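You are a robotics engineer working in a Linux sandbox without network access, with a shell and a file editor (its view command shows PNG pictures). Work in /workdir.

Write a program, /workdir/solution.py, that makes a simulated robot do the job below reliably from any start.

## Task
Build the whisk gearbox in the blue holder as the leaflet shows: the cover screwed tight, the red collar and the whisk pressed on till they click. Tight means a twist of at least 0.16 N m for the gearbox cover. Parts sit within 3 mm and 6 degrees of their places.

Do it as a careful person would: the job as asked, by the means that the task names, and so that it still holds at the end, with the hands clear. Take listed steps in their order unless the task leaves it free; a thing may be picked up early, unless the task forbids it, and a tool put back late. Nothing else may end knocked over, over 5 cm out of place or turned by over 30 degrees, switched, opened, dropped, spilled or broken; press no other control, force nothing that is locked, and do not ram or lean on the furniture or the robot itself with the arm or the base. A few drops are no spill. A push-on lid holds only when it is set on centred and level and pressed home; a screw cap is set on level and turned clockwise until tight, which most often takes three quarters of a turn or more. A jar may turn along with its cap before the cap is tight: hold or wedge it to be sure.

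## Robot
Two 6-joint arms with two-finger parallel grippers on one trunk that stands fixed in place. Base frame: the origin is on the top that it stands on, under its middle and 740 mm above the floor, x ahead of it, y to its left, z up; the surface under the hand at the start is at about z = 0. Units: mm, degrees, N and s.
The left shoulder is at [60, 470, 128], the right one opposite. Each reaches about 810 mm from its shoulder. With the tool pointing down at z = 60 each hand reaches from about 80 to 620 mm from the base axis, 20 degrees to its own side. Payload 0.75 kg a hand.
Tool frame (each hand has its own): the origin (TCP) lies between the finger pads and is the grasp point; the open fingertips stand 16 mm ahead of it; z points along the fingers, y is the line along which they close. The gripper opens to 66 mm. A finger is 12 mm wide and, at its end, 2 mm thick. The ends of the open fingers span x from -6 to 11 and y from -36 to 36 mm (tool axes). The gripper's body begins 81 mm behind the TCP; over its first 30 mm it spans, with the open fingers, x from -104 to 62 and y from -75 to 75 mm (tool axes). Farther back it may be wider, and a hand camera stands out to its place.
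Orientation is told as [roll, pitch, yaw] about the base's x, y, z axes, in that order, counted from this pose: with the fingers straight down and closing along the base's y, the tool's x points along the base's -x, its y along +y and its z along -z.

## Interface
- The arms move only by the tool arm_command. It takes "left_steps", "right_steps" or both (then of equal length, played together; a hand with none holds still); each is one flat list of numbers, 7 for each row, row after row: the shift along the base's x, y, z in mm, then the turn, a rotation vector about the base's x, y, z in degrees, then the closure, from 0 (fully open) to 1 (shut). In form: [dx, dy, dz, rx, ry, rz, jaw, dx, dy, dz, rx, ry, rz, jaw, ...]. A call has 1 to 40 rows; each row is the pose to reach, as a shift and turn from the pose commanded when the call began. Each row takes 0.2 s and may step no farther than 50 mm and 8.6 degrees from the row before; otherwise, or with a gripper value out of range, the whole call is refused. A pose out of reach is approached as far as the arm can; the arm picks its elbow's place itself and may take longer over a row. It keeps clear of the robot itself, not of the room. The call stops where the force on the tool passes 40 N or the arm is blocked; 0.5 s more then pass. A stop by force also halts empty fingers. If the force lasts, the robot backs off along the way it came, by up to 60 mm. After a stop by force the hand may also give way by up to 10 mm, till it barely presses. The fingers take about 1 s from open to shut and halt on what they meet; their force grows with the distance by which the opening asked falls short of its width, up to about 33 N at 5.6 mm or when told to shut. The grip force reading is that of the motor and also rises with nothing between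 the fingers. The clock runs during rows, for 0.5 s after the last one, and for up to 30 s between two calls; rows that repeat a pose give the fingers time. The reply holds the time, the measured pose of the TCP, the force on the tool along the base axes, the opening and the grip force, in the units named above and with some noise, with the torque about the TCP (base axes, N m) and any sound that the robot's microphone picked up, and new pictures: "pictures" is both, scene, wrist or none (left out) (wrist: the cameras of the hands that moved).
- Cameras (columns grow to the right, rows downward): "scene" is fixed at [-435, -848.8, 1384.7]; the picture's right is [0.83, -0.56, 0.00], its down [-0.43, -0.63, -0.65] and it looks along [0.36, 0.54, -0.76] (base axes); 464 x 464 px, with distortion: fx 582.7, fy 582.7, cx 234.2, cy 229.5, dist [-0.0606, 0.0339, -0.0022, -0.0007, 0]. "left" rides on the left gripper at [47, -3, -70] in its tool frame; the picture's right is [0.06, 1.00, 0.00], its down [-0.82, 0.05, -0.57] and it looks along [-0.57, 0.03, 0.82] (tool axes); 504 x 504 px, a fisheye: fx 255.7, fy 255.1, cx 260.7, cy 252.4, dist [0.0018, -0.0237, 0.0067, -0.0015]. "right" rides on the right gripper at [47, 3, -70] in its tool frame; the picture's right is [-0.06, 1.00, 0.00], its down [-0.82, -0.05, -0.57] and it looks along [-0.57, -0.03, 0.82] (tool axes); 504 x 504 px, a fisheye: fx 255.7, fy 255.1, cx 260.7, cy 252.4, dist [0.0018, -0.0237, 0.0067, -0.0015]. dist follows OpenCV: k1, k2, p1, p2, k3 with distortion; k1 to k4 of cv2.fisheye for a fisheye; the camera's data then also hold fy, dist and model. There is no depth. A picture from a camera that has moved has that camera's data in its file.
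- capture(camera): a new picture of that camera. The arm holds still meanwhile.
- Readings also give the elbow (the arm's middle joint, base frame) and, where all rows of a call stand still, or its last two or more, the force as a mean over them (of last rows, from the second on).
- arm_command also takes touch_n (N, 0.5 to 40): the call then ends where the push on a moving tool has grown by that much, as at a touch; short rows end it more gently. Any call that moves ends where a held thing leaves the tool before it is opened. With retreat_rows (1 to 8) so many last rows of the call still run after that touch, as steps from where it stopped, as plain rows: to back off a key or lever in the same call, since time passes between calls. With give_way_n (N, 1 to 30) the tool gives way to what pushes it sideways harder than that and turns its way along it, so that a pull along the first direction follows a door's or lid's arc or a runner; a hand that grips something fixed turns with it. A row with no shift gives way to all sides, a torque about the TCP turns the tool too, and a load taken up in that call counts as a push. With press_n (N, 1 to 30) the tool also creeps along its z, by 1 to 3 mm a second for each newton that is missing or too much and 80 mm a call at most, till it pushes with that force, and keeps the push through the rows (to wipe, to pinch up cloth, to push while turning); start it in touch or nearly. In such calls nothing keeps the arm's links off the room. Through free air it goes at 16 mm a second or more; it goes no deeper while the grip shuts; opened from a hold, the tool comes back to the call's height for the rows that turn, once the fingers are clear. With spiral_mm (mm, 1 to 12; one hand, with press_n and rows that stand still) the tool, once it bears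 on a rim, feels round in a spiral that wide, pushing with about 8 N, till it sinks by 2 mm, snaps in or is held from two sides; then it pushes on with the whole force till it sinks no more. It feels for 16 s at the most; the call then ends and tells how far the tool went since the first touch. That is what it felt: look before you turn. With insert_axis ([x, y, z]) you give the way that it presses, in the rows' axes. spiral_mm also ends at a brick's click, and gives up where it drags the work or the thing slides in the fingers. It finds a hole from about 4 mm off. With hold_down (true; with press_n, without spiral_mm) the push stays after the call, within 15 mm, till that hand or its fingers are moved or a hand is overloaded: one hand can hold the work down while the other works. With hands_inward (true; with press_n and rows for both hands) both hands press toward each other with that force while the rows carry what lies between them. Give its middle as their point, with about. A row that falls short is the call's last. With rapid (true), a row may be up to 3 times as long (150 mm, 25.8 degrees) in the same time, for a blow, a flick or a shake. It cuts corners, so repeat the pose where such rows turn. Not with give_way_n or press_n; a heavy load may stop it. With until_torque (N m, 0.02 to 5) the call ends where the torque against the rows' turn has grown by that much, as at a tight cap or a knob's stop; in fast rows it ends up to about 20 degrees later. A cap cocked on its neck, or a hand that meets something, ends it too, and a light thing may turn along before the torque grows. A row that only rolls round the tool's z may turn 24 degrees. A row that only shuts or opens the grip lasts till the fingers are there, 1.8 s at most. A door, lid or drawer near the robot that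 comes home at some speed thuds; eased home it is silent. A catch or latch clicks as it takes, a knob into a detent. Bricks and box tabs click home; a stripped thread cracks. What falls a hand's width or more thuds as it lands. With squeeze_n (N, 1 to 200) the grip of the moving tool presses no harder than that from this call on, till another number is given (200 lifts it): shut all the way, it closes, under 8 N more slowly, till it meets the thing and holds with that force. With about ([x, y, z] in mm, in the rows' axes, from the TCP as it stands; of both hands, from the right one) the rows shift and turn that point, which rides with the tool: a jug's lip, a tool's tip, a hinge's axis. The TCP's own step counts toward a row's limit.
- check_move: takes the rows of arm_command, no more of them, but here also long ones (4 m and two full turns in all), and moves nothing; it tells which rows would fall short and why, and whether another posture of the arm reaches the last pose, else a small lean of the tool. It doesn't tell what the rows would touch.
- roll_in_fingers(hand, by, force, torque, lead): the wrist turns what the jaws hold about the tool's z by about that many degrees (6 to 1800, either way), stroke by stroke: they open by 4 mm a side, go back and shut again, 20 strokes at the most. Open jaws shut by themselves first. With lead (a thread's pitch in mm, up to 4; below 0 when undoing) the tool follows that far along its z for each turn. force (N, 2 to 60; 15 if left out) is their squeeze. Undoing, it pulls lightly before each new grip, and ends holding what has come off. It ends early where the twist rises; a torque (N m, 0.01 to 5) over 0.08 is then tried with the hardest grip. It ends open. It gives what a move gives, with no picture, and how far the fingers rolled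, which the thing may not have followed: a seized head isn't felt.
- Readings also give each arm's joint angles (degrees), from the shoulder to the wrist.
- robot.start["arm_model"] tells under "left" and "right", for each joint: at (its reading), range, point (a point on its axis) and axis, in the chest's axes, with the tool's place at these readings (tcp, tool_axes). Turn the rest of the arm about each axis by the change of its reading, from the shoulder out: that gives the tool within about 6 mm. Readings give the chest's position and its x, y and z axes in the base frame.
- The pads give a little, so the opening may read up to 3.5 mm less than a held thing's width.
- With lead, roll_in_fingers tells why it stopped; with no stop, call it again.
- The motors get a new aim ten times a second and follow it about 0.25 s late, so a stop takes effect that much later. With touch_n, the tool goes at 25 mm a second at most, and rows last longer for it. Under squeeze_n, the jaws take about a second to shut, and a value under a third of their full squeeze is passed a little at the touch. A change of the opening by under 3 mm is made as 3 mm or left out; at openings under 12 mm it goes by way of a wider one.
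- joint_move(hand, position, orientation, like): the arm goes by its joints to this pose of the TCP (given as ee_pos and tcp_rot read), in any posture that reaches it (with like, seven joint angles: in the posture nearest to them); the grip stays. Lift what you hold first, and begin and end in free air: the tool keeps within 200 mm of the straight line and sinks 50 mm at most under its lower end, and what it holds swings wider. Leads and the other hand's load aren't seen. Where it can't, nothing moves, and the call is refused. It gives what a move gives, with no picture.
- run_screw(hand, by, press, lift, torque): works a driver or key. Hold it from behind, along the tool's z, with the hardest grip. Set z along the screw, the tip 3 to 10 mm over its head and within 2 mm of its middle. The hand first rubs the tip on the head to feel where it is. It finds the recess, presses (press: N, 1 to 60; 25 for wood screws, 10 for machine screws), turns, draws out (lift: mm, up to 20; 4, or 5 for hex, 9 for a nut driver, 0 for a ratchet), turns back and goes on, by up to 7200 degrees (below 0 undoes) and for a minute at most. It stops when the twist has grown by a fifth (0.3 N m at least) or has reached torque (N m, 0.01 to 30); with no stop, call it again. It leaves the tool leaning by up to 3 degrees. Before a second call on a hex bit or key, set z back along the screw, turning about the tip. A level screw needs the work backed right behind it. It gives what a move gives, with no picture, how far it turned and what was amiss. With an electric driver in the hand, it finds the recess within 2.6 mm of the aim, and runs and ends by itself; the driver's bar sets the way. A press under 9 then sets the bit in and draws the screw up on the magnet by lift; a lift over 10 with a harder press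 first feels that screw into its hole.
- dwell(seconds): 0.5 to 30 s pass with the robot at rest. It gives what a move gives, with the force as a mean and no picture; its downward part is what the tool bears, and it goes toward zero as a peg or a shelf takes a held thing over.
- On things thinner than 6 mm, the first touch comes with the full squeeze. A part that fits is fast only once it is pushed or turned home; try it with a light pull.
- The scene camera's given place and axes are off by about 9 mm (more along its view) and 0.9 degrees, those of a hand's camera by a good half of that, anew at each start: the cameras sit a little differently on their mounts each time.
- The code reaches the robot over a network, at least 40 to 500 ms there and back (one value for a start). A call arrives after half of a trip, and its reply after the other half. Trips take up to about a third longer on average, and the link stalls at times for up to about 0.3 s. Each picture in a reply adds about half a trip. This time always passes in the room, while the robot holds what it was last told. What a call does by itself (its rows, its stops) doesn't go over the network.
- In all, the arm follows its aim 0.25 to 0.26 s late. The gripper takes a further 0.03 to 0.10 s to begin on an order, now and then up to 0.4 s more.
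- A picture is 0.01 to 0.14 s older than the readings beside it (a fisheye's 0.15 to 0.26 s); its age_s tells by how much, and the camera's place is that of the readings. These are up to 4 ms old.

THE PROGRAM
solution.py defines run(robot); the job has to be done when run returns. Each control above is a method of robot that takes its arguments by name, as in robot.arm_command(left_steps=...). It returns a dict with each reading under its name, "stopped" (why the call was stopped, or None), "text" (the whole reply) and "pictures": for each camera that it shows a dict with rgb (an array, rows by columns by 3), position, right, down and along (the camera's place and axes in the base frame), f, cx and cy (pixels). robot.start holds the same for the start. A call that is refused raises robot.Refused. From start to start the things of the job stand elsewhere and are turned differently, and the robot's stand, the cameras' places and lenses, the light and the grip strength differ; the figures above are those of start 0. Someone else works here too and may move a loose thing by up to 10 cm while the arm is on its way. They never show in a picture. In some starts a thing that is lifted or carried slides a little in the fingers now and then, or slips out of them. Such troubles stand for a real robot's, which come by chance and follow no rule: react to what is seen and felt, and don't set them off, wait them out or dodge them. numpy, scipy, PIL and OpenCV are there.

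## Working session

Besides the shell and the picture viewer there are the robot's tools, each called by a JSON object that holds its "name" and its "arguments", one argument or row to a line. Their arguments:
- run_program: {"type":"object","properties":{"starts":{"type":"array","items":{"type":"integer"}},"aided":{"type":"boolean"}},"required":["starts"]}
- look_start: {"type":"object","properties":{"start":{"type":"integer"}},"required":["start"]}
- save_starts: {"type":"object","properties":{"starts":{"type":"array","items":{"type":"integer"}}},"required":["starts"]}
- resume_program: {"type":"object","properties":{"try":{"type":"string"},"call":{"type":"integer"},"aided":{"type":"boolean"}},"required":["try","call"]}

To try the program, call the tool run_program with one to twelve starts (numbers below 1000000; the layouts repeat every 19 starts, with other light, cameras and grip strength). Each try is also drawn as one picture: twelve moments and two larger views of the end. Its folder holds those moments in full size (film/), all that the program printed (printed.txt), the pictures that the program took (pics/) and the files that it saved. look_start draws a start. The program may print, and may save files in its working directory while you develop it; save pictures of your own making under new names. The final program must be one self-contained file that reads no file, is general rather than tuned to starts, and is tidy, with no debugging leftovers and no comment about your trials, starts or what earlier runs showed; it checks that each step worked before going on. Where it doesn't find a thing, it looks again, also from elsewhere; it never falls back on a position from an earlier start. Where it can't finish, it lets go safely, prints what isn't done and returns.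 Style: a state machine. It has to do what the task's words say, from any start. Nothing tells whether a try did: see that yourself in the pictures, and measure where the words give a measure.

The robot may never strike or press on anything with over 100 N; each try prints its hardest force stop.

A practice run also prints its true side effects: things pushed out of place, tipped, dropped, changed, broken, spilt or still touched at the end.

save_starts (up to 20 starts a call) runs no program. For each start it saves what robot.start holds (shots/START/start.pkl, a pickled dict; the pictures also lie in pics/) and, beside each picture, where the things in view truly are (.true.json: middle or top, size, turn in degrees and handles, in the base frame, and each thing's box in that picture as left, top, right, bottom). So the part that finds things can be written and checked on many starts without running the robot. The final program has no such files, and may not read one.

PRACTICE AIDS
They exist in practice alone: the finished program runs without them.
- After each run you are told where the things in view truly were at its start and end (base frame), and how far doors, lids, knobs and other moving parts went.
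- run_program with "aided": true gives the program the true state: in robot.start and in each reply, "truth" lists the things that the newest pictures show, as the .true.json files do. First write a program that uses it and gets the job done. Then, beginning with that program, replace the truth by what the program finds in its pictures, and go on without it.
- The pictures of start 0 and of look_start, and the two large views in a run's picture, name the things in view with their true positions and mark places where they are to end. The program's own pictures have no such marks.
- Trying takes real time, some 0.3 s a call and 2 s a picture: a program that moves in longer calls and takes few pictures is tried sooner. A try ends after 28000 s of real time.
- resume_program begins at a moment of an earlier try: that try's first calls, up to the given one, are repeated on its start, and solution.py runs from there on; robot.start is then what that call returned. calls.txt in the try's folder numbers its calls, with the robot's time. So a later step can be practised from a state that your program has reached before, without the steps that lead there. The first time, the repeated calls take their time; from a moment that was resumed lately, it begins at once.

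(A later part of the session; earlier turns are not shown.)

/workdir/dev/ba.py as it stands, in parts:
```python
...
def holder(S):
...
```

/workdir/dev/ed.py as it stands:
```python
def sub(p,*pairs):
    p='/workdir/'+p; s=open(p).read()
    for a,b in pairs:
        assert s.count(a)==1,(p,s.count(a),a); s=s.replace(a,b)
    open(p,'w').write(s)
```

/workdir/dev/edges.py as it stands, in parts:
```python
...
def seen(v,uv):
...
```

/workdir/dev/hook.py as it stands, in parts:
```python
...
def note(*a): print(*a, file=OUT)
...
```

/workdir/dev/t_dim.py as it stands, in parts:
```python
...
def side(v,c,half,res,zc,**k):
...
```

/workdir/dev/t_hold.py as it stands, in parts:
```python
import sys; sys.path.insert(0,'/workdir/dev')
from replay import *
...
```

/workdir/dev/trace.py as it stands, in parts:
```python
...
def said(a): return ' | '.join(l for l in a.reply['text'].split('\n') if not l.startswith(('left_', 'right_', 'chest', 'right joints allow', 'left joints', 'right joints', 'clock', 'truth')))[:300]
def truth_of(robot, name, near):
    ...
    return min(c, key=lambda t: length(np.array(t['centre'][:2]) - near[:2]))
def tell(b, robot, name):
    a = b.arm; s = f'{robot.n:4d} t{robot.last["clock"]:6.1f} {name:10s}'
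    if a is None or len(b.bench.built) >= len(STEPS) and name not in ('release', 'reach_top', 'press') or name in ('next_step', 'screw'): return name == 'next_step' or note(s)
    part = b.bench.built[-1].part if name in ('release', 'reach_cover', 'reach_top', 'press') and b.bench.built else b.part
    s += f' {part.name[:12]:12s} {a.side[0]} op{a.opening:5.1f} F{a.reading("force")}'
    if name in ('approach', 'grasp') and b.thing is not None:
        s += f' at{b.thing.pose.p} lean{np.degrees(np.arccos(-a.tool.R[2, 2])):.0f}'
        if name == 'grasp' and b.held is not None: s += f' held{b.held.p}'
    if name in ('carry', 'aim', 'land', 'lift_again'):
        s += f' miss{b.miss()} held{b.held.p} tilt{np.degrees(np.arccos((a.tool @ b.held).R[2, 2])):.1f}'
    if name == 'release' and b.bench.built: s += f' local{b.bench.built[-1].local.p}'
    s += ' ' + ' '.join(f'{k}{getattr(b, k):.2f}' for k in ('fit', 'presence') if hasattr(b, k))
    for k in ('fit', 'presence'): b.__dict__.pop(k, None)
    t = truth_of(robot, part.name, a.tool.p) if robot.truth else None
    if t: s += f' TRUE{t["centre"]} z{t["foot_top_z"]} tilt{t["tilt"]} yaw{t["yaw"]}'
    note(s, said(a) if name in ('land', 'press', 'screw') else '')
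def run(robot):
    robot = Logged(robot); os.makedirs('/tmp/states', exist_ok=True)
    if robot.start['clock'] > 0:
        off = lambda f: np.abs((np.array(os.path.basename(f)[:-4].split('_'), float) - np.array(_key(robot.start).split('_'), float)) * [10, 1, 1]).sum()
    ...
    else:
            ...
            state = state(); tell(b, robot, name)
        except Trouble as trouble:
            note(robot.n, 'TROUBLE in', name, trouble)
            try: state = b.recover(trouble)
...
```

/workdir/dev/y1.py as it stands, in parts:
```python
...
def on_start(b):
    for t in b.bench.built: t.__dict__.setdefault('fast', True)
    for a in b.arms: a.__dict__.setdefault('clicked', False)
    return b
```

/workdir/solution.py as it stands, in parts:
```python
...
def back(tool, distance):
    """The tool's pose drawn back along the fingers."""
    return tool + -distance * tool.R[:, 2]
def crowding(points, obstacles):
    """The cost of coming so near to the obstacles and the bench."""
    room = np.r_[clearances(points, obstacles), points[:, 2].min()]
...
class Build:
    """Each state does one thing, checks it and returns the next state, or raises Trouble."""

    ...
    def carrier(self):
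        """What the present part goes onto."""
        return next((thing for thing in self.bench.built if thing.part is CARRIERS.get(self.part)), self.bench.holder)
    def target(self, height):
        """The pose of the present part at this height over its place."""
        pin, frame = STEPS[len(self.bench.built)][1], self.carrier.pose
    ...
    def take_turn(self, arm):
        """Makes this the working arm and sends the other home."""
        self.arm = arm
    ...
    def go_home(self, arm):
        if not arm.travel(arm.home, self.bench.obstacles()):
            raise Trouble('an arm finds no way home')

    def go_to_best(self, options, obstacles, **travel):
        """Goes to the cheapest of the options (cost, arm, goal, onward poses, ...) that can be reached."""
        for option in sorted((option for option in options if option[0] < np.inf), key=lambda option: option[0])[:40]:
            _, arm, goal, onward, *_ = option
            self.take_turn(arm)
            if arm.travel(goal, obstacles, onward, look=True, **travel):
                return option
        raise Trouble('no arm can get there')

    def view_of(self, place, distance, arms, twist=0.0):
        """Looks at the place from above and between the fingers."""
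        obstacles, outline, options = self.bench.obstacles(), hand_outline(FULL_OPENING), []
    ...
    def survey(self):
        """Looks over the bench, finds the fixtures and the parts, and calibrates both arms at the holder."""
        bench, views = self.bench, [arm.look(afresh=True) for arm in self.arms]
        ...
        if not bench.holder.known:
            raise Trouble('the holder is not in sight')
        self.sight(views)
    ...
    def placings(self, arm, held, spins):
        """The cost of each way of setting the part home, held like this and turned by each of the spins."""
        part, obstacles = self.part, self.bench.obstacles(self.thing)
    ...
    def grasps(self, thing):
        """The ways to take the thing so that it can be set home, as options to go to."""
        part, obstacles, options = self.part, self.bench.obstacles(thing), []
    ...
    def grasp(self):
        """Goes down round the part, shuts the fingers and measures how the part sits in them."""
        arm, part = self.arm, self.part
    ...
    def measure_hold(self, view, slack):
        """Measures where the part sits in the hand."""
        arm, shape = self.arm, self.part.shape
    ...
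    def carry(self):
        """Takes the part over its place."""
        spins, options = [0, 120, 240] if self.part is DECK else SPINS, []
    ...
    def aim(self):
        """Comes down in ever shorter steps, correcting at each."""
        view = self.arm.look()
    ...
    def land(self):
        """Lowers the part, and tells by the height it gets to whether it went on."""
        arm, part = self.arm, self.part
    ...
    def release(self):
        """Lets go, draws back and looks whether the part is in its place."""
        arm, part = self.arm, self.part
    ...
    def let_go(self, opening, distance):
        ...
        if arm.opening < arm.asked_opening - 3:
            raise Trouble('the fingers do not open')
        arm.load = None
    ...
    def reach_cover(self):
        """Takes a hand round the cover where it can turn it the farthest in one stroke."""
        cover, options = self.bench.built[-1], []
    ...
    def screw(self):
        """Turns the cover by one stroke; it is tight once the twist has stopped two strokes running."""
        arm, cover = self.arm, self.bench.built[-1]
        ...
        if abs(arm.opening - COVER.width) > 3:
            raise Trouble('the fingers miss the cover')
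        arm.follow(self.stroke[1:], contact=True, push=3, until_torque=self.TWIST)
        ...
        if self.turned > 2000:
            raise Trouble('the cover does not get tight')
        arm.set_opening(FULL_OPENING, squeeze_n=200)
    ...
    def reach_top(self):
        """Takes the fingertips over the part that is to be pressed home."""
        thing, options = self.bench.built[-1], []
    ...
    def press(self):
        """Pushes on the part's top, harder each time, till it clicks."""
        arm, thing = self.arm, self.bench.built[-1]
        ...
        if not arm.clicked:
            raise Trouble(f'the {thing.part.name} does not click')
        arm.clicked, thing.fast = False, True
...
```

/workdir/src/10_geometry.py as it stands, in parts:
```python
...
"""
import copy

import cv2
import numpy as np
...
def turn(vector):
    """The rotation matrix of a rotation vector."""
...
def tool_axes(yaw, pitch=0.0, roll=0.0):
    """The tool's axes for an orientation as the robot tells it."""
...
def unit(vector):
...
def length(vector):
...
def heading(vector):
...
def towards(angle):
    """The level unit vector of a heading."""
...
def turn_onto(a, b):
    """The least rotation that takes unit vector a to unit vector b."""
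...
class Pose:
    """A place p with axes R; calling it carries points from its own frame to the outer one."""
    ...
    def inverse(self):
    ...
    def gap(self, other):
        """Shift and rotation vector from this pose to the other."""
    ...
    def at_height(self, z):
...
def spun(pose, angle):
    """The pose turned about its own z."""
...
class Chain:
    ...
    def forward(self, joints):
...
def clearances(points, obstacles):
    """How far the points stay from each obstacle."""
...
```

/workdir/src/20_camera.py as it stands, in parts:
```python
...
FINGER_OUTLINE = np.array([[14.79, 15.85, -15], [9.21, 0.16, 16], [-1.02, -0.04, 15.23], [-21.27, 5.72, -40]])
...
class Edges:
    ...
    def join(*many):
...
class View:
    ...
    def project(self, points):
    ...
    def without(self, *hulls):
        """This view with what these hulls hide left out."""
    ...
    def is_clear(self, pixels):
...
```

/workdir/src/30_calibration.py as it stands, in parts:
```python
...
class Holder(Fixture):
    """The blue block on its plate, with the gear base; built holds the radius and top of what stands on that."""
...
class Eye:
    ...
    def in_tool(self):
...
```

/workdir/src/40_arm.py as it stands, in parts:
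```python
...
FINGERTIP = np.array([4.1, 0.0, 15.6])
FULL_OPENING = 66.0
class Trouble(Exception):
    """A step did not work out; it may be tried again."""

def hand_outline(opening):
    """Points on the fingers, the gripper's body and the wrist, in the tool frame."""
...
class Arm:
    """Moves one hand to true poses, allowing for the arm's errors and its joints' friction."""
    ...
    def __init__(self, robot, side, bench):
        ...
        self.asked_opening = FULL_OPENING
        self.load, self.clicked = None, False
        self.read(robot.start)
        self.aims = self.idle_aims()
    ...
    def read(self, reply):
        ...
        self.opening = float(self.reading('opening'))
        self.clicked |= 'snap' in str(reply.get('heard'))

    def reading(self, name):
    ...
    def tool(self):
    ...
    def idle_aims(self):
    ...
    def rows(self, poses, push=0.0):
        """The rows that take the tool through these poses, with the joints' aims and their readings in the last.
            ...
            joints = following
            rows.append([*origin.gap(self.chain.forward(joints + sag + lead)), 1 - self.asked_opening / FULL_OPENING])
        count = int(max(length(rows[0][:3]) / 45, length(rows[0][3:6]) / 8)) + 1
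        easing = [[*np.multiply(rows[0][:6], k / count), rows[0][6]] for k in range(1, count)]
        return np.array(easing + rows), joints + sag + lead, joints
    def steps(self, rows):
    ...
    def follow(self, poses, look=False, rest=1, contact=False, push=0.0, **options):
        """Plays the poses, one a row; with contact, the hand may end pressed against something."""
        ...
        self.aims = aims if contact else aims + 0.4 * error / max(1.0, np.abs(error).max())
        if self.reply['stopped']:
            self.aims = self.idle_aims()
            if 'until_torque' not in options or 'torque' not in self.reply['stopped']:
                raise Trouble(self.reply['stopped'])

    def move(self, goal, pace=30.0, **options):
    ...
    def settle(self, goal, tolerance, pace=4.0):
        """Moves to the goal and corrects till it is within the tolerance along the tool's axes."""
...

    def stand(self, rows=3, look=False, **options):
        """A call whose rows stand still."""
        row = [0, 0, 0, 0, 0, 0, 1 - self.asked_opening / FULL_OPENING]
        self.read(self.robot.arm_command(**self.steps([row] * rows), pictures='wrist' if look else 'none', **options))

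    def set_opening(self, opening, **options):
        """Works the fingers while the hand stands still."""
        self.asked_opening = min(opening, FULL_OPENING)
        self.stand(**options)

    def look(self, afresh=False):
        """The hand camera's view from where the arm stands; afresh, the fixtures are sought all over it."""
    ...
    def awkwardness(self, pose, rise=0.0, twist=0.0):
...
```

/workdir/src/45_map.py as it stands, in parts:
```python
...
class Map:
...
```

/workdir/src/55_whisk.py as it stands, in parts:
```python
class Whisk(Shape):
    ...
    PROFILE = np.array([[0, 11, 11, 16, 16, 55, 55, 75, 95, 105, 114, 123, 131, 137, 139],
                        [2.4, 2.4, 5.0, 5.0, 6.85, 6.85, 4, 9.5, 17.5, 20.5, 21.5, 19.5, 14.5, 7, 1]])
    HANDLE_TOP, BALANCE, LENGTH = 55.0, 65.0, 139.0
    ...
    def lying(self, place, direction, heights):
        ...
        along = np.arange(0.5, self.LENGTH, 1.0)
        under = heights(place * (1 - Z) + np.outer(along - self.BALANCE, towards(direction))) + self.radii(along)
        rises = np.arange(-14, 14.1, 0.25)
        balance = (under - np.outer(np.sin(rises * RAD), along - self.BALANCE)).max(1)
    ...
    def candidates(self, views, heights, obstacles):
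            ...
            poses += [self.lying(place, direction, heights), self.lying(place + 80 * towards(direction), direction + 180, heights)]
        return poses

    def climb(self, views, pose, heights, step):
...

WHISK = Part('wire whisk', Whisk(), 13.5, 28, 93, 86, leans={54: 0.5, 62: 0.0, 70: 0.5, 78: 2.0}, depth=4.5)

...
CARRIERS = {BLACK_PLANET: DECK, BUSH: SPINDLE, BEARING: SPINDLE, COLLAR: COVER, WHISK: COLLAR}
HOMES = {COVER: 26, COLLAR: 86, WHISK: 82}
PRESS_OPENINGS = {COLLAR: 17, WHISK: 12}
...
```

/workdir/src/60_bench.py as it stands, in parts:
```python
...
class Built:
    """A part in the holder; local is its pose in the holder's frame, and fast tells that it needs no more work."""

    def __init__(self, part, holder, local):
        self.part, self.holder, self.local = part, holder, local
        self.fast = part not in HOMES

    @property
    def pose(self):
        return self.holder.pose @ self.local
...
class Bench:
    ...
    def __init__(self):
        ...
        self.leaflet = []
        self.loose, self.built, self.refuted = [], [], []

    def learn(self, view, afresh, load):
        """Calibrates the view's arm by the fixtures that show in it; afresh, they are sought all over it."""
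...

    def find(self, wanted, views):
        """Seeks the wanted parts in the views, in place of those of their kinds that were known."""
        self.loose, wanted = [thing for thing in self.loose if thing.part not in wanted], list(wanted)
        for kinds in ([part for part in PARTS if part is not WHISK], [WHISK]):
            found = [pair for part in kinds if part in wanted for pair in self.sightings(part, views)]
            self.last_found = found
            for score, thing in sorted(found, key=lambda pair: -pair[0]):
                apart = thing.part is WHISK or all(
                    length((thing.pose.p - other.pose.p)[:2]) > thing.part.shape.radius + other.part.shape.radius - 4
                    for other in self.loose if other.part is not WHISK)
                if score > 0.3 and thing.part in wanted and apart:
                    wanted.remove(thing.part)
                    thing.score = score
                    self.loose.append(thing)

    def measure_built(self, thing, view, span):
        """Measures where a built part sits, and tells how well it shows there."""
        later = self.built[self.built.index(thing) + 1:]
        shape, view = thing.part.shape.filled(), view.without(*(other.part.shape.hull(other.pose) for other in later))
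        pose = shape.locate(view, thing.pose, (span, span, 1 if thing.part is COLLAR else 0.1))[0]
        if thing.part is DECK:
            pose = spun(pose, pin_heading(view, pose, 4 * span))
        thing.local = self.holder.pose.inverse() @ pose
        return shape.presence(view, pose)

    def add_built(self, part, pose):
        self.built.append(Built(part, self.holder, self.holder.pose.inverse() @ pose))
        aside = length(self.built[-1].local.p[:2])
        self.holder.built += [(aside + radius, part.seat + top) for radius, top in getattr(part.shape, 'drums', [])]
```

```bash
cd /workdir; cp -r src /tmp/src_029; cat > src/70_build.py <<'E'
# ---------------------------------------------------------------- the state machine

SPINS = np.arange(-180, 180, 15)
DITHER = (0, -1, 1, -2, 2)
LOOKOUTS = [np.array([x, y, 0.0]) for x in (40, 220, 400) for y in range(-360, 361, 180)]
MOST_TROUBLES = 8
COVER_SQUEEZE, COVER_TWIST = 20, 0.3


def back(tool, distance):
    """The tool's pose drawn back along the fingers."""
    return tool + -distance * tool.R[:, 2]


def crowding(points, obstacles):
    """The cost of coming so near to the obstacles and the bench."""
    room = np.r_[clearances(points, obstacles), points[:, 2].min()]
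    return (60 / (room + 0.5) ** 2).sum() if room.min() > -0.3 else np.inf


class Build:
    """Each state does one thing, checks it and returns the next state, or raises Trouble."""

    def __init__(self, robot):
        self.robot, self.bench = robot, Bench()
        self.arms = [Arm(robot, side, self.bench) for side in ('left', 'right')]
        self.arm, self.thing, self.held = self.arms[0], None, None
        self.last_seen = LOOKOUTS[7]
        self.troubles, self.chance = 0, np.random.default_rng(0)

    def run(self):
        state = self.survey
        while state:
            try:
                state = state()
            except (Trouble, self.robot.Refused) as trouble:
                state = self.recover(trouble)

    @property
    def wanted(self):
        """The parts that are still to be set, in their order."""
        return [part for part, _ in STEPS[len(self.bench.built):]]

    @property
    def part(self):
        return self.thing.part

    @property
    def carrier(self):
        """What the present part goes onto."""
        return next((thing for thing in self.bench.built if thing.part is CARRIERS.get(self.part)), self.bench.holder)

    def target(self, height):
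        """The pose of the present part at this height over its place."""
        pin, frame = STEPS[len(self.bench.built)][1], self.carrier.pose
        return Pose(frame.p if pin is None else frame(Holder.PINS[pin]), frame.R).at_height(height)

    def next_step(self):
        built = self.bench.built
        if built and not built[-1].fast:
            return self.reach_cover if built[-1].part is COVER else self.reach_top
        return self.approach if self.wanted else self.finish

    # -------------------------------------------------------- getting about

    def take_turn(self, arm):
        """Makes this the working arm and sends the other home."""
        for other in self.arms:
            if other is not arm and length(other.tool.p - other.home.p) > 60:
                self.go_home(other)
        self.arm = arm

    def go_home(self, arm):
        self.arm = arm
        if not arm.travel(arm.home, self.bench.obstacles()):
            raise Trouble('an arm finds no way home')

    def go_to_best(self, options):
        """Goes to the cheapest of the options (cost, arm, goal, onward poses, ...) that can be reached.

        After troubles, chance has a say, so that the same thing is not tried over and over.
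        """
        options = sorted((option for option in options if option[0] < np.inf),
                         key=lambda option: option[0] + self.troubles * self.chance.random())
        for _ in range(30):
            if not options:
                break
            _, arm, goal, onward, *_ = options[0]
            self.take_turn(arm)
            if arm.travel(goal, self.bench.obstacles(), onward, look=True):
                return options[0]
            options = [option for option in options if option[1] is not arm or np.abs(goal.gap(option[2])).max() > 11]
        raise OutOfReach('no arm can get there')

    def view_of(self, place, distance, arms, twist=0.0):
        """Looks at the place from above and between the fingers."""
        obstacles, outline, options = self.bench.obstacles(), hand_outline(FULL_OPENING), []
        for arm in arms:
            arm.asked_opening = FULL_OPENING
            sight = arm.eye.in_tool().p + distance * unit(Z - 0.4 * X)
            for axes, lean in ((tool_axes(yaw, -lean), lean) for yaw in SPINS[::2] for lean in (0, 15, 30)):
                pose = Pose(place - axes @ sight, axes)
                cost = arm.awkwardness(pose, 0, twist * arm.sign) + (lean / 15) ** 2 + (arm is not self.arm)
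                options.append((cost + crowding(pose(outline) - 15 * Z, obstacles), arm, pose, []))
        return self.go_to_best(options)[1].look(afresh=True)

    # -------------------------------------------------------- finding

    def survey(self):
        """Looks over the bench, finds the fixtures and the parts, and calibrates both arms at the holder."""
        bench, views = self.bench, [arm.look(afresh=True) for arm in self.arms]
        for count, (x, y, pitch) in enumerate(((330, 220, 0), (200, 220, 20), (400, 130, 0), (260, 320, 10))):
            for self.arm in self.arms * (count < 2 or not bench.holder.known):
                if self.arm.travel(Pose([x, y * self.arm.sign, 230], tool_axes(0, pitch)), bench.robot, look=True):
                    views.append(self.arm.look(afresh=True))
        if not bench.holder.known:
            raise Trouble('the holder is not in sight')
        bench.survey(self.wanted, views)
        for arm in self.arms:
            for distance, twist in ((250, -30), (165, 40)):
                views.append(self.view_of(bench.holder.pose([0, 0, 30]), distance, [arm], twist))
        bench.survey(self.wanted, views)
        bench.surveyed = True
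        return self.approach

    def search(self):
        """Looks for the next part from one place after another, beginning where it was last seen."""
        bench, views = self.bench, []
        for place in [self.last_seen * (1 - Z)] + sorted(LOOKOUTS, key=lambda place: length(place - self.last_seen)):
            try:
                views.append(self.view_of(place, 250, self.arms))
            except OutOfReach:
                continue
            bench.forget_absent(views[-1])
            bench.find(self.wanted, views[-3:])
            if any(thing.part is self.wanted[0] for thing in bench.loose):
                return self.approach
        bench.refuted = []
        raise Trouble(f'the {self.wanted[0].name} is nowhere to be seen')

    def locate(self, view, span):
        """Measures where the loose thing is, and tells whether it shows there; if not, it is given up."""
        shape, thing = self.part.shape, self.thing
        if self.part is not WHISK:
            pose = shape.locate(view, thing.pose, (span, span, 0.1))[0]
        elif is_upright(thing.pose):
            pose = shape.locate(view, thing.pose, (span / 2, span / 2, 0.5))[0]
        else:
            pose = shape.climb([view], thing.pose, self.bench.heights, span / 4)
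            frame = Pose(pose(self.part.grip * Z), np.roll(pose.R, 1, 1)[:, [0, 2, 1]] * [1, 1, -1])
            pose, self.fit = shape.locate(view, pose, (18, 2, 1, 0.01, 1, 2), frame)
        if self.part is DECK:
            pose = spun(pose, pin_heading(view, pose, 60))
        self.presence = shape.presence(view, pose)
        self.last_seen = thing.pose.p
        if self.presence < 0.25:
            self.bench.loose.remove(thing)
            self.bench.refuted.append(thing)
            return False
        thing.pose = pose
        return True

    # -------------------------------------------------------- taking

    def placings(self, arm, held, spins):
        """The cost of each way of setting the part home, held like this and turned by each of the spins."""
        part, obstacles = self.part, self.bench.obstacles(self.thing)
        if part is not self.wanted[0]:
            return np.zeros(1)
        outline, rise = hand_outline(part.width + 8), part.meet + 18 - part.release
        poses = [spun(self.target(part.release), spin) @ held.inverse() for spin in spins]
        return np.array([arm.awkwardness(pose, rise) + crowding(pose(outline), obstacles) for pose in poses])

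    def grasps(self):
        """The ways to take the thing so that it can be set home, as options to go to."""
        part, obstacles, options = self.part, self.bench.obstacles(self.thing), []
        for arm in self.arms:
            arm.asked_opening = min(part.width + 18, FULL_OPENING)
            outline = hand_outline(arm.asked_opening)
            for lean, lean_cost in part.leans.items():
                held = part.held(lean)
                placings = self.placings(arm, held, SPINS[::8] + 60 if part is DECK else SPINS)
                if placings.min() == np.inf:
                    continue
                for spin in SPINS:
                    grasp = spun(self.thing.pose, spin) @ held.inverse()
                    cost = crowding(grasp(outline), obstacles) + (grasp.R[2, 1] / 0.1) ** 2
                    if cost < np.inf:
                        cost += arm.awkwardness(grasp, 50) + lean_cost
                        cost += (self.placings(arm, spun(held, -spin), [0, 120, 240]) if part is DECK else placings).min()
                        hover = back(grasp, 45 if part is WHISK else max(28, part.shape.height - part.grip + 12))
                        options.append((cost, arm, hover, [grasp], spun(held, -spin)))
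        return options

    def approach(self):
        """Takes a hand over the next part, or the whisk if that is in the way, and looks whether it is still there."""
        loose = sorted(self.bench.loose, key=lambda thing: length(thing.pose.p - self.bench.holder.pose.p))
        things = [thing for thing in loose if thing.part is self.wanted[0]]
        if not things:
            return self.search
        in_the_way = [thing for thing in loose if thing.part is WHISK and thing not in things
                      and clearances(things[0].pose.p[None], WHISK.shape.obstacles(thing.pose)).min() < 40]
        for self.thing in things + in_the_way:
            try:
                self.held = self.go_to_best(self.grasps())[-1]
            except OutOfReach:
                continue
            return self.grasp if self.locate(self.arm.look(), 12) else self.search
        self.last_seen = things[0].pose.p
        self.bench.loose.remove(things[0])
        raise Trouble(f'no hand can take the {self.wanted[0].name}')

    def grasp(self):
        """Goes down round the part, shuts the fingers and measures how the part sits in them."""
        arm, part = self.arm, self.part
        turned = self.thing.pose @ self.held.inverse()
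        arm.move(back(turned, 12), 5, look=True)
        if not self.locate(arm.look(), 4):
            return self.back_off
        if is_upright(self.thing.pose):
            self.held = Pose(self.held.p, turned.R.T @ self.thing.pose.R)
        self.bench.loose.remove(self.thing)
        arm.settle(self.thing.pose @ self.held.inverse(), (1.5, 2.5, 1.2))
        arm.set_opening(0, look=True)
        if not -3.5 < arm.opening - part.width < 2:
            raise Trouble(f'the fingers shut to {arm.opening:.0f} mm on the {part.name}')
        self.held = arm.tool.inverse() @ self.thing.pose
        arm.load = part.shape.hull(self.held)
        self.measure_hold(arm.look(), 0.1)
        return self.carry if part is self.wanted[0] else self.put_down

    def measure_hold(self, view, slack):
        """Measures where the part sits in the hand."""
        arm, shape = self.arm, self.part.shape
        if arm.opening < self.part.width - 4:
            raise Trouble(f'the {self.part.name} has left the fingers')
        axis = unit(self.held.R[:, 2] * [1, 0, 1])
        held = Pose(self.held.p * [1, 0, 1], turn_onto(self.held.R[:, 2], axis) @ self.held.R)
        if self.part is WHISK:
            axes, spans = np.array([axis, Y, np.cross(axis, Y)]).T, (6, 0.2, 0.05, 0.01, 0.1, 1)
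        else:
            axes, spans = np.array([np.cross(Y, axis), Y, axis]).T, (4, 0.2, slack)
        pose, self.fit = shape.locate(view, arm.tool @ held, spans, arm.tool @ Pose(FINGERTIP - self.part.depth * Z, axes))
        if self.part is DECK:
            pose = spun(pose, pin_heading(view, pose, 15))
        self.held = arm.tool.inverse() @ pose
        arm.load = shape.hull(self.held)

    def put_down(self):
        """Sets the held part down: where it was taken or, if it is the whisk, on a free spot near there."""
        arm, thing, obstacles = self.arm, self.thing, self.bench.obstacles()
        outline, options = hand_outline(thing.part.width + 18), []
        for cost, pose in self.bench.free_spots(thing):
            hand = pose @ self.held.inverse()
            options.append((cost + arm.awkwardness(hand, 50) + crowding(hand(outline) + Z, obstacles), arm, hand + 20 * Z, [hand], pose))
        thing.pose = self.go_to_best(options)[-1]
        arm.look()
        arm.move(thing.pose @ self.held.inverse() + -Z, 2, contact=True)
        self.let_go(thing.part.width + 18, 35)
        self.bench.loose.append(thing)
        return self.next_step

    # -------------------------------------------------------- setting

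    def hand_at(self, height):
        return spun(self.target(height) + self.nudge, self.spin) @ self.held.inverse()

    def miss(self):
        """How far the part's foot is from where it is meant to meet the build."""
        return (self.arm.tool @ self.held).p - self.target(self.part.meet).p - self.nudge

    def carry(self):
        """Takes the part over its place."""
        spins, options = [0, 120, 240] if self.part is DECK else SPINS, []
        self.landings, self.nudge = 0, np.zeros(3)
        for self.spin, cost in zip(spins, self.placings(self.arm, self.held, spins)):
            options.append((cost, self.arm, self.hand_at(self.part.meet + 18), [self.hand_at(self.part.release)], self.spin))
        self.spin = self.go_to_best(options)[-1]
        return self.aim

    def aim(self):
        """Comes down in ever shorter steps, correcting at each."""
        view = self.arm.look()
        self.measure_hold(view, 0.3)
        if self.carrier is not self.bench.holder:
            self.bench.measure_built(self.carrier, view.without(view.tool(self.arm.load)), 2.5 if self.part is WHISK else 1.5)
        line_of_sight = unit((self.target(0).p - view.pose.p) * (1 - Z))
        self.nudge = line_of_sight * DITHER[self.landings] * (1.6 if self.part is WHISK else 0.7)
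        for count in range(10):
            aside, above = length(self.miss()[:2]), self.miss()[2]
            if above < 5.5 and aside < 0.7 + 0.05 * count:
                return self.land
            above = max(0.45 * above, min(3.5, above - 0.6)) if above > 2 else 7
            self.arm.move(self.hand_at(self.part.meet + above), 3, look=count == 0)
            if count == 0:
                self.measure_hold(self.arm.look(), 0.3)
            if self.miss()[2] > above + 4:
                break
        return self.lift_again

    def land(self):
        """Lowers the part, and tells by the height it gets to whether it went on."""
        arm, part = self.arm, self.part
        lowest = part.release - (3 if part.release == part.seat else 0.5)
        for height in dict.fromkeys([max(lowest, part.meet - 10), lowest]):
            arm.move(self.hand_at(height), 2, look=True, contact=True)
            arm.look()
            allowed = max(height + 3, part.release) + (4.5 if part in PRESS_OPENINGS else 2.5)
            if self.miss()[2] > min(-2.5, allowed - part.meet) or length(self.miss()[:2]) > 3:
                return self.lift_again
        return self.release

    def lift_again(self):
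        """Lifts the part off the build, for another try at setting it."""
        self.arm.move(self.hand_at(self.part.meet + 14), 4, look=True)
        self.landings += 1
        if self.landings == len(DITHER):
            raise Trouble(f'the {self.part.name} does not go on')
        return self.aim

    def release(self):
        """Lets go, draws back and looks whether the part is in its place."""
        arm, part = self.arm, self.part
        self.bench.add_built(part, self.target(part.seat))
        self.let_go(part.width + (5 if part is PINION else 9), 45 if part is WHISK else max(30, part.shape.height - part.grip + 15))
        if part is not WHISK:
            self.presence = self.bench.measure_built(self.bench.built[-1], arm.look(), 3)
        self.troubles = 0
        return self.next_step

    def let_go(self, opening, distance):
        arm = self.arm
        arm.move(arm.tool)
        arm.set_opening(opening)
        arm.load = None
        if arm.opening < arm.asked_opening - 3:
            raise Trouble('the fingers do not open')
        arm.move(back(arm.tool, distance), 5, look=True)

    # -------------------------------------------------------- fastening

    def reach_cover(self):
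        """Takes a hand round the cover where it can turn it the farthest in one stroke."""
        obstacles, outline, options = self.bench.obstacles(*self.bench.built), hand_outline(FULL_OPENING), []
        axis = Pose(self.bench.holder.pose.p).at_height(COVER.seat - 3)
        for arm in self.arms:
            arm.asked_opening = FULL_OPENING
            for lean, lean_cost in COVER.leans.items():
                poses = 2 * [spun(axis, spin) @ COVER.held(lean).inverse() for spin in range(360, 0, -5)]
                costs = np.tile([arm.awkwardness(pose, 50) + crowding(pose(outline), obstacles) for pose in poses[:72]], 2)
                for most in (39, 20):
                    cost, first, count = min((costs[first:first + count].mean() + 200 / count, first, count)
                                             for first in range(72) for count in range(8, most, 3))
                    options.append((cost + lean_cost, arm, back(poses[first], 50), poses[first:first + count]))
        self.stroke = self.go_to_best(options)[-1]
        self.arm.look()
        self.arm.move(self.stroke[0], 5)
        self.turned = self.stalls = 0
        return self.screw

    def screw(self):
        """Turns the cover by one stroke; it is tight once the twist has stopped two strokes running."""
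        arm, cover = self.arm, self.bench.built[-1]
        arm.settle(self.stroke[0], (1.5, 1.5, 2.5))
        arm.set_opening(0, COVER_SQUEEZE)
        if abs(arm.opening - COVER.width) > 3:
            raise Trouble('the fingers miss the cover')
        arm.follow(self.stroke[1:], contact=True, push=3, until_torque=COVER_TWIST)
        reached = np.argmin([length(pose.gap(arm.tool)[3:]) for pose in self.stroke])
        self.turned += 5 * reached
        self.stalls = (self.stalls * (reached < 4) + 1) * bool(arm.reply['stopped'])
        self.report()
        if self.stalls == 2:
            self.let_go(FULL_OPENING, 50)
            cover.fast, cover.local = True, Pose([0, 0, HOMES[COVER]])
            return self.next_step
        if self.turned > 2000:
            raise Trouble('the cover does not get tight')
        arm.set_opening(FULL_OPENING)
        arm.follow(self.stroke[reached::-1])
        return self.screw

    def report(self):
        pass

    def reach_top(self):
        """Takes the fingertips over the part that is to be pressed home."""
        thing, options = self.bench.built[-1], []
        opening, top = PRESS_OPENINGS[thing.part], thing.pose + thing.part.shape.height * Z
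        obstacles, outline = self.bench.obstacles(*self.bench.built), hand_outline(opening)
        for arm in self.arms:
            arm.asked_opening = opening
            for lean, lean_cost in LEANS.items():
                tip = FINGERTIP if lean == 0 else FINGER_OUTLINE[1 if lean > 0 else 2] * [1, 0, 1]
                for spin in SPINS:
                    pose = spun(top, spin) @ Pose(tip, tool_axes(0, -lean).T).inverse()
                    cost = arm.awkwardness(pose, 20) + crowding(pose(outline), obstacles) + lean_cost + (arm is not self.arm)
                    options.append((cost, arm, pose + 14 * Z, [pose]))
        self.pressing = self.go_to_best(options)[3][0]
        self.arm.look()
        return self.press

    def press(self):
        """Pushes on the part's top, harder each time, till it clicks."""
        arm, thing = self.arm, self.bench.built[-1]
        arm.settle(self.pressing + 5 * Z, (1, 1, 2))
        for push in range(12, 50, 6):
            arm.follow([self.pressing + -2 * Z] * 9, rest=2, contact=True, push=push)
            self.report()
            if self.bench.clicks > thing.clicks or arm.reading('force')[2] > 33:
                break
        arm.move(self.pressing + 30 * Z, 5)
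        if self.bench.clicks == thing.clicks:
            raise Trouble(f'the {thing.part.name} does not click')
        thing.fast, thing.local = True, thing.local.at_height(HOMES[thing.part])
        return self.next_step

    # -------------------------------------------------------- troubles, and the end

    def recover(self, trouble):
        """Counts the trouble against the present step, and gives up when there were too many."""
        print('Trouble:', trouble)
        self.troubles += 1
        return self.back_off if self.troubles <= MOST_TROUBLES else self.finish

    def holds(self):
        """Whether the part is in the fingers; if it has slipped out, it will be looked for below the hand."""
        if self.arm.load is not None and self.arm.opening < self.part.width - 4:
            self.arm.load, self.last_seen = None, self.arm.tool(FINGERTIP)
        return self.arm.load is not None

    def back_off(self):
        """Gets the hand into free air, so that the step can begin afresh."""
        arm = self.arm
        arm.stand()
        if self.holds():
            return self.put_down
        self.let_go(max(arm.opening + 9, arm.asked_opening), 30)
        return self.next_step if self.bench.surveyed else self.survey

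    def finish(self):
        """Sets down what is held, clears the hands and tells what is not done."""
        clearing = [self.put_down] * self.holds() + [self.back_off] * (self.troubles > MOST_TROUBLES)
        for action in clearing + [functools.partial(self.go_home, arm) for arm in self.arms]:
            try:
                action()
            except (Trouble, self.robot.Refused) as trouble:
                print('Trouble:', trouble)
        left = [f'fasten the {thing.part.name}' for thing in self.bench.built if not thing.fast]
        left += [f'set the {part.name}' for part in self.wanted]
        print('Not done: ' + ', '.join(left) if left else 'The gearbox is built.')


def run(robot):
    Build(robot).run()
E
cat > /tmp/e.py <<'E'
import sys; sys.path.insert(0,'/workdir/dev')
from ed import sub
sub('src/10_geometry.py',("import copy\n","import copy\nimport functools\n"))
sub('src/40_arm.py',
('''def hand_outline(opening):''','''class OutOfReach(Trouble):
    """No arm can get to a place."""


def hand_outline(opening):'''),
("        self.load, self.clicked = None, False\n","        self.load = None\n"),
("        self.clicked |= 'snap' in str(reply.get('heard'))\n","        self.bench.clicks += 'snap' in str(reply.get('heard'))\n"),
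("""            rows.append([*origin.gap(self.chain.forward(joints + sag + lead)), 1 - self.asked_opening / FULL_OPENING])
""","""            row = np.r_[origin.gap(self.chain.forward(joints + sag + lead)), 1 - self.asked_opening / FULL_OPENING]
            if rows and length(row[3:6] - rows[-1][3:6]) > 180:
                row[3:6] -= 360 * unit(row[3:6])
            rows.append(row)
"""),
("[[*np.multiply(rows[0][:6], k / count), rows[0][6]] for","[np.r_[rows[0][:6] * k / count, rows[0][6]] for"),
("""        if self.reply['stopped']:
            self.aims = self.idle_aims()
            if 'until_torque' not in options or 'torque' not in self.reply['stopped']:
                raise Trouble(self.reply['stopped'])
""","""        stopped = self.reply['stopped']
        if stopped:
            self.aims = self.idle_aims()
            if 'left the tool' in stopped and self.load is None and not contact:
                self.move(poses[-1], 5, look=look)
            elif 'until_torque' not in options or 'torque' not in stopped:
                raise Trouble(stopped)
"""),
("""    def set_opening(self, opening, **options):
        \"\"\"Works the fingers while the hand stands still.\"\"\"
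        self.asked_opening = min(opening, FULL_OPENING)
        self.stand(**options)
""","""    def set_opening(self, opening, squeeze=200, look=False):
        \"\"\"Works the fingers while the hand stands still.\"\"\"
        self.asked_opening = min(opening, FULL_OPENING)
        self.stand(look, squeeze_n=squeeze)
"""),
("def stand(self, rows=3, look=False, **options):","def stand(self, look=False, **options):"),
("self.steps([row] * rows)","self.steps([row] * 3)"))
sub('src/55_whisk.py',("WHISK: 82}","WHISK: 81}"),("28, 93, 86, leans","28, 93, 87, leans"),
("[2.4, 2.4, 5.0, 5.0, 6.85, 6.85, 4, 9.5, 17.5, 20.5, 21.5, 19.5, 14.5, 7, 1]])","[2.4, 2.4, 5.0, 5.0, 6.85, 6.85, 4, 9.5, 17.5, 20.5, 21.5, 19.5, 14.5, 7, 1]])"),
("+ self.radii(along)\n        rises","+ np.minimum(self.radii(along), 20.7)\n        rises"))
s=open('/workdir/src/60_bench.py').read()
a=s.index('    def find(self, wanted, views):'); b=s.index('    def measure_built(')
s=s[:a]+'''    def find(self, wanted, views):
        """Seeks those of the wanted parts in the views whose places are not known."""
        missing = list(wanted)
        for thing in self.loose:
            missing.remove(thing.part)
        for kinds in ([part for part in PARTS if part is not WHISK], [WHISK]):
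            found = [pair for part in kinds if part in missing for pair in self.sightings(part, views)]
            for score, thing in sorted(found, key=lambda pair: -pair[0]):
                apart = thing.part is WHISK or all(
                    length((thing.pose.p - other.pose.p)[:2]) > thing.part.shape.radius + other.part.shape.radius - 4
                    for other in self.loose if other.part is not WHISK)
                if score > 0.3 and thing.part in missing and apart:
                    missing.remove(thing.part)
                    self.loose.append(thing)

    def survey(self, wanted, views):
        """Seeks the leaflet and all wanted parts anew, with the views placed as is now believed."""
        for view in views:
            view.eye.place(view)
        self.loose = []
        self.find_leaflet(views)
        self.find(wanted, views)

    def forget_absent(self, view):
        """Forgets the loose things that would show well in the view but do not."""
        for thing in list(self.loose):
            shape = thing.part.shape
            if view.is_clear(view.project(shape.hull(thing.pose))).all() and length(thing.pose.p - view.pose.p) < 330:
                pose = thing.pose if thing.part is WHISK else shape.locate(view, thing.pose, (5, 5, 0.1))[0]
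                if shape.presence(view, pose) < 0.12:
                    self.loose.remove(thing)

    def free_spots(self, thing):
        """The poses in which a thing that was taken up can be set down, each with its cost."""
        if thing.part is not WHISK:
            return [(0.0, thing.pose)]
        shape, obstacles, spots = WHISK.shape, self.obstacles(), []
        for place in ([x, y, 0] for x in range(180, 440, 35) for y in range(-280, 281, 35)):
            for direction in heading(thing.pose.R[:, 2]) + np.arange(0, 360, 30):
                room = clearances(place + np.outer(np.arange(-70, 80, 10), towards(direction)) + Z, obstacles).min()
                if room > 25:
                    spots.append((length(place - thing.pose.p) / 100 + (60 / room) ** 2, place, direction))
        poses = [(cost, shape.lying(np.array(place), direction, self.heights)) for cost, place, direction in sorted(spots)[:150]]
        return [(cost, Pose(pose.p, pose.R @ (thing.pose.R.T @ level_axes(thing.pose)).T)) for cost, pose in poses]

'''+s[b:]
open('/workdir/src/60_bench.py','w').write(s)
sub('src/60_bench.py',
("        self.loose, self.built, self.refuted = [], [], []\n","        self.loose, self.built, self.refuted = [], [], []\n        self.surveyed, self.clicks = False, 0\n"),
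('''local is its pose in the holder's frame, and fast tells that it needs no more work."""

    def __init__(self, part, holder, local):
        self.part, self.holder, self.local = part, holder, local
''','''local is its pose in the holder's frame, and fast tells that it needs no more work.

    clicks: how many clicks are accounted for by the parts before it.
    """

    def __init__(self, part, holder, local, clicks):
        self.part, self.holder, self.local, self.clicks = part, holder, local, clicks
'''),
("self.holder.pose.inverse() @ pose))\n        aside","self.holder.pose.inverse() @ pose, self.clicks))\n        aside"),
("        return [(cost, Pose(pose.p, pose.R @ (thing.pose.R.T @ level_axes(thing.pose)).T)) for cost, pose in poses]\n","        return poses\n"))
E
python /tmp/e.py; grep -n "free_spots" -A16 src/60_bench.py
```

```text
150:    def free_spots(self, thing):
151-        """The poses in which a thing that was taken up can be set down, each with its cost."""
152-        if thing.part is not WHISK:
153-            return [(0.0, thing.pose)]
154-        shape, obstacles, spots = WHISK.shape, self.obstacles(), []
155-        for place in ([x, y, 0] for x in range(180, 440, 35) for y in range(-280, 281, 35)):
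156-            for direction in heading(thing.pose.R[:, 2]) + np.arange(0, 360, 30):
157-                room = clearances(place + np.outer(np.arange(-70, 80, 10), towards(direction)) + Z, obstacles).min()
158-                if room > 25:
159-                    spots.append((length(place - thing.pose.p) / 100 + (60 / room) ** 2, place, direction))
160-        poses = [(cost, shape.lying(np.array(place), direction, self.heights)) for cost, place, direction in sorted(spots)[:150]]
161-        return poses
162-
163-    def measure_built(self, thing, view, span):
164-        """Measures where a built part sits, and tells how well it shows there."""
165-        later = self.built[self.built.index(thing) + 1:]
166-        shape, view = thing.part.shape.filled(), view.without(*(other.part.shape.hull(other.pose) for other in later))
```

```bash
cd /workdir; cat > /tmp/e.py <<'E'
import sys; sys.path.insert(0,'/workdir/dev')
from ed import sub
sub('src/60_bench.py',
('''local is its pose in the holder's frame, and fast tells that it needs no more work.

    clicks: how many clicks are accounted for by the parts before it.
    """

    def __init__(self, part, holder, local, clicks):
        self.part, self.holder, self.local, self.clicks = part, holder, local, clicks
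''','''local is its pose in the holder's frame, and fast tells that it needs no more work."""

    def __init__(self, part, holder, local):
        self.part, self.holder, self.local = part, holder, local
'''),
("@ pose, self.clicks))","@ pose))"),
("self.surveyed, self.clicks = False, 0","self.surveyed = self.clicked = False"),
("[(0.0, thing.pose)]","[(0.0, spun(thing.pose, spin)) for spin in range(0, 360, 15)]"),
("in heading(thing.pose.R[:, 2]) + np.arange(0, 360, 30):","in range(0, 360, 30):"),
("""        poses = [(cost, shape.lying(np.array(place), direction, self.heights)) for cost, place, direction in sorted(spots)[:150]]
        return poses
""","""        return [(cost, shape.lying(np.array(place), direction, self.heights)) for cost, place, direction in sorted(spots)[:200]]
"""))
sub('src/40_arm.py',("self.bench.clicks += 'snap'","self.bench.clicked |= 'snap'"))
sub('src/70_build.py',
("self.bench.clicks > thing.clicks or","self.bench.clicked or"),
("if self.bench.clicks == thing.clicks:","if not self.bench.clicked:"),
("        self.landings, self.nudge = 0, np.zeros(3)\n","        self.landings, self.nudge, self.bench.clicked = 0, np.zeros(3), False\n"),
("""        held = Pose(self.held.p * [1, 0, 1], turn_onto(self.held.R[:, 2], axis) @ self.held.R)
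        if self.part is WHISK:
            axes, spans = np.array([axis, Y, np.cross(axis, Y)]).T, (6, 0.2, 0.05, 0.01, 0.1, 1)
        else:
            axes, spans = np.array([np.cross(Y, axis), Y, axis]).T, (4, 0.2, slack)
""","""        axes, spans = np.array([np.cross(Y, axis), Y, axis]).T, (4, 0.2, slack)
        held = Pose(self.held.p * [1, 0, 1], turn_onto(self.held.R[:, 2], axis) @ self.held.R if self.part is DECK else axes)
        if self.part is WHISK:
            axes, spans = axes @ turn(-90 * Y), (6, 0.2, 0.05, 0.01, 0.1, 1)
"""))
s=open('/workdir/dev/trace.py').read()
a=s.index('def tell('); b=s.index('def run(robot):')
s=s[:a]+'''def tell(b, robot, name):
    a = b.arm; s = f'{robot.n:4d} t{robot.last["clock"]:6.1f} {name:10s}'
    if name == 'next_step': return
    if b.thing is None or name in ('screw', 'search', 'survey', 'finish'):
        return note(s, [(t.part.name[:7], t.pose.p.round().astype(int).tolist()) for t in b.bench.loose] if name in ('search', 'survey') else '')
    part = b.part
    s += f' {part.name[:12]:12s} {a.side[0]} op{a.opening:5.1f} F{a.reading("force")}'
    if name in ('approach', 'grasp', 'put_down'):
        s += f' at{b.thing.pose.p} lean{np.degrees(np.arccos(-a.tool.R[2, 2])):.0f}'
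        if name == 'grasp' and b.held is not None: s += f' held{b.held.p}'
    if name in ('carry', 'aim', 'land', 'lift_again'):
        s += f' miss{b.miss()} held{b.held.p} tilt{np.degrees(np.arccos(min(1, (a.tool @ b.held).R[2, 2]))):.1f}'
    if name == 'release' and b.bench.built: s += f' local{b.bench.built[-1].local.p}'
    s += ' ' + ' '.join(f'{k}{getattr(b, k):.2f}' for k in ('fit', 'presence') if hasattr(b, k))
    for k in ('fit', 'presence'): b.__dict__.pop(k, None)
    t = truth_of(robot, part.name, a.tool.p) if robot.truth else None
    if t: s += f' TRUE{[int(c) for c in t["centre"]]} z{int(t["foot_top_z"][0])} tilt{t["tilt"]} yaw{int(t["yaw"])}'
    note(s, said(a) if name in ('land', 'press', 'screw') else '')
'''+s[b:]
s=s.replace("except Trouble as trouble:\n            note","except (Trouble, robot.Refused) as trouble:\n            note")
open('/workdir/dev/trace.py','w').write(s)
sub('dev/y1.py',("""    for t in b.bench.built: t.__dict__.setdefault('fast', True)
    for a in b.arms: a.__dict__.setdefault('clicked', False)
""",""))
E
python /tmp/e.py; python -c "
import sys; sys.path.insert(0,'dev')
from load import *
axis=unit(np.array([-1,0,-.2])); A=np.array([np.cross(Y,axis),Y,axis]).T
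print(A@turn(-90*Y)); print(np.array([axis,Y,np.cross(axis,Y)]).T)"; dev/build.sh trace y1
```

```text
[[-0.98  0.    0.2 ]
 [ 0.    1.    0.  ]
 [-0.2   0.   -0.98]]
[[-0.98  0.    0.2 ]
 [ 0.    1.    0.  ]
 [-0.2   0.   -0.98]]
1899 solution.py
```

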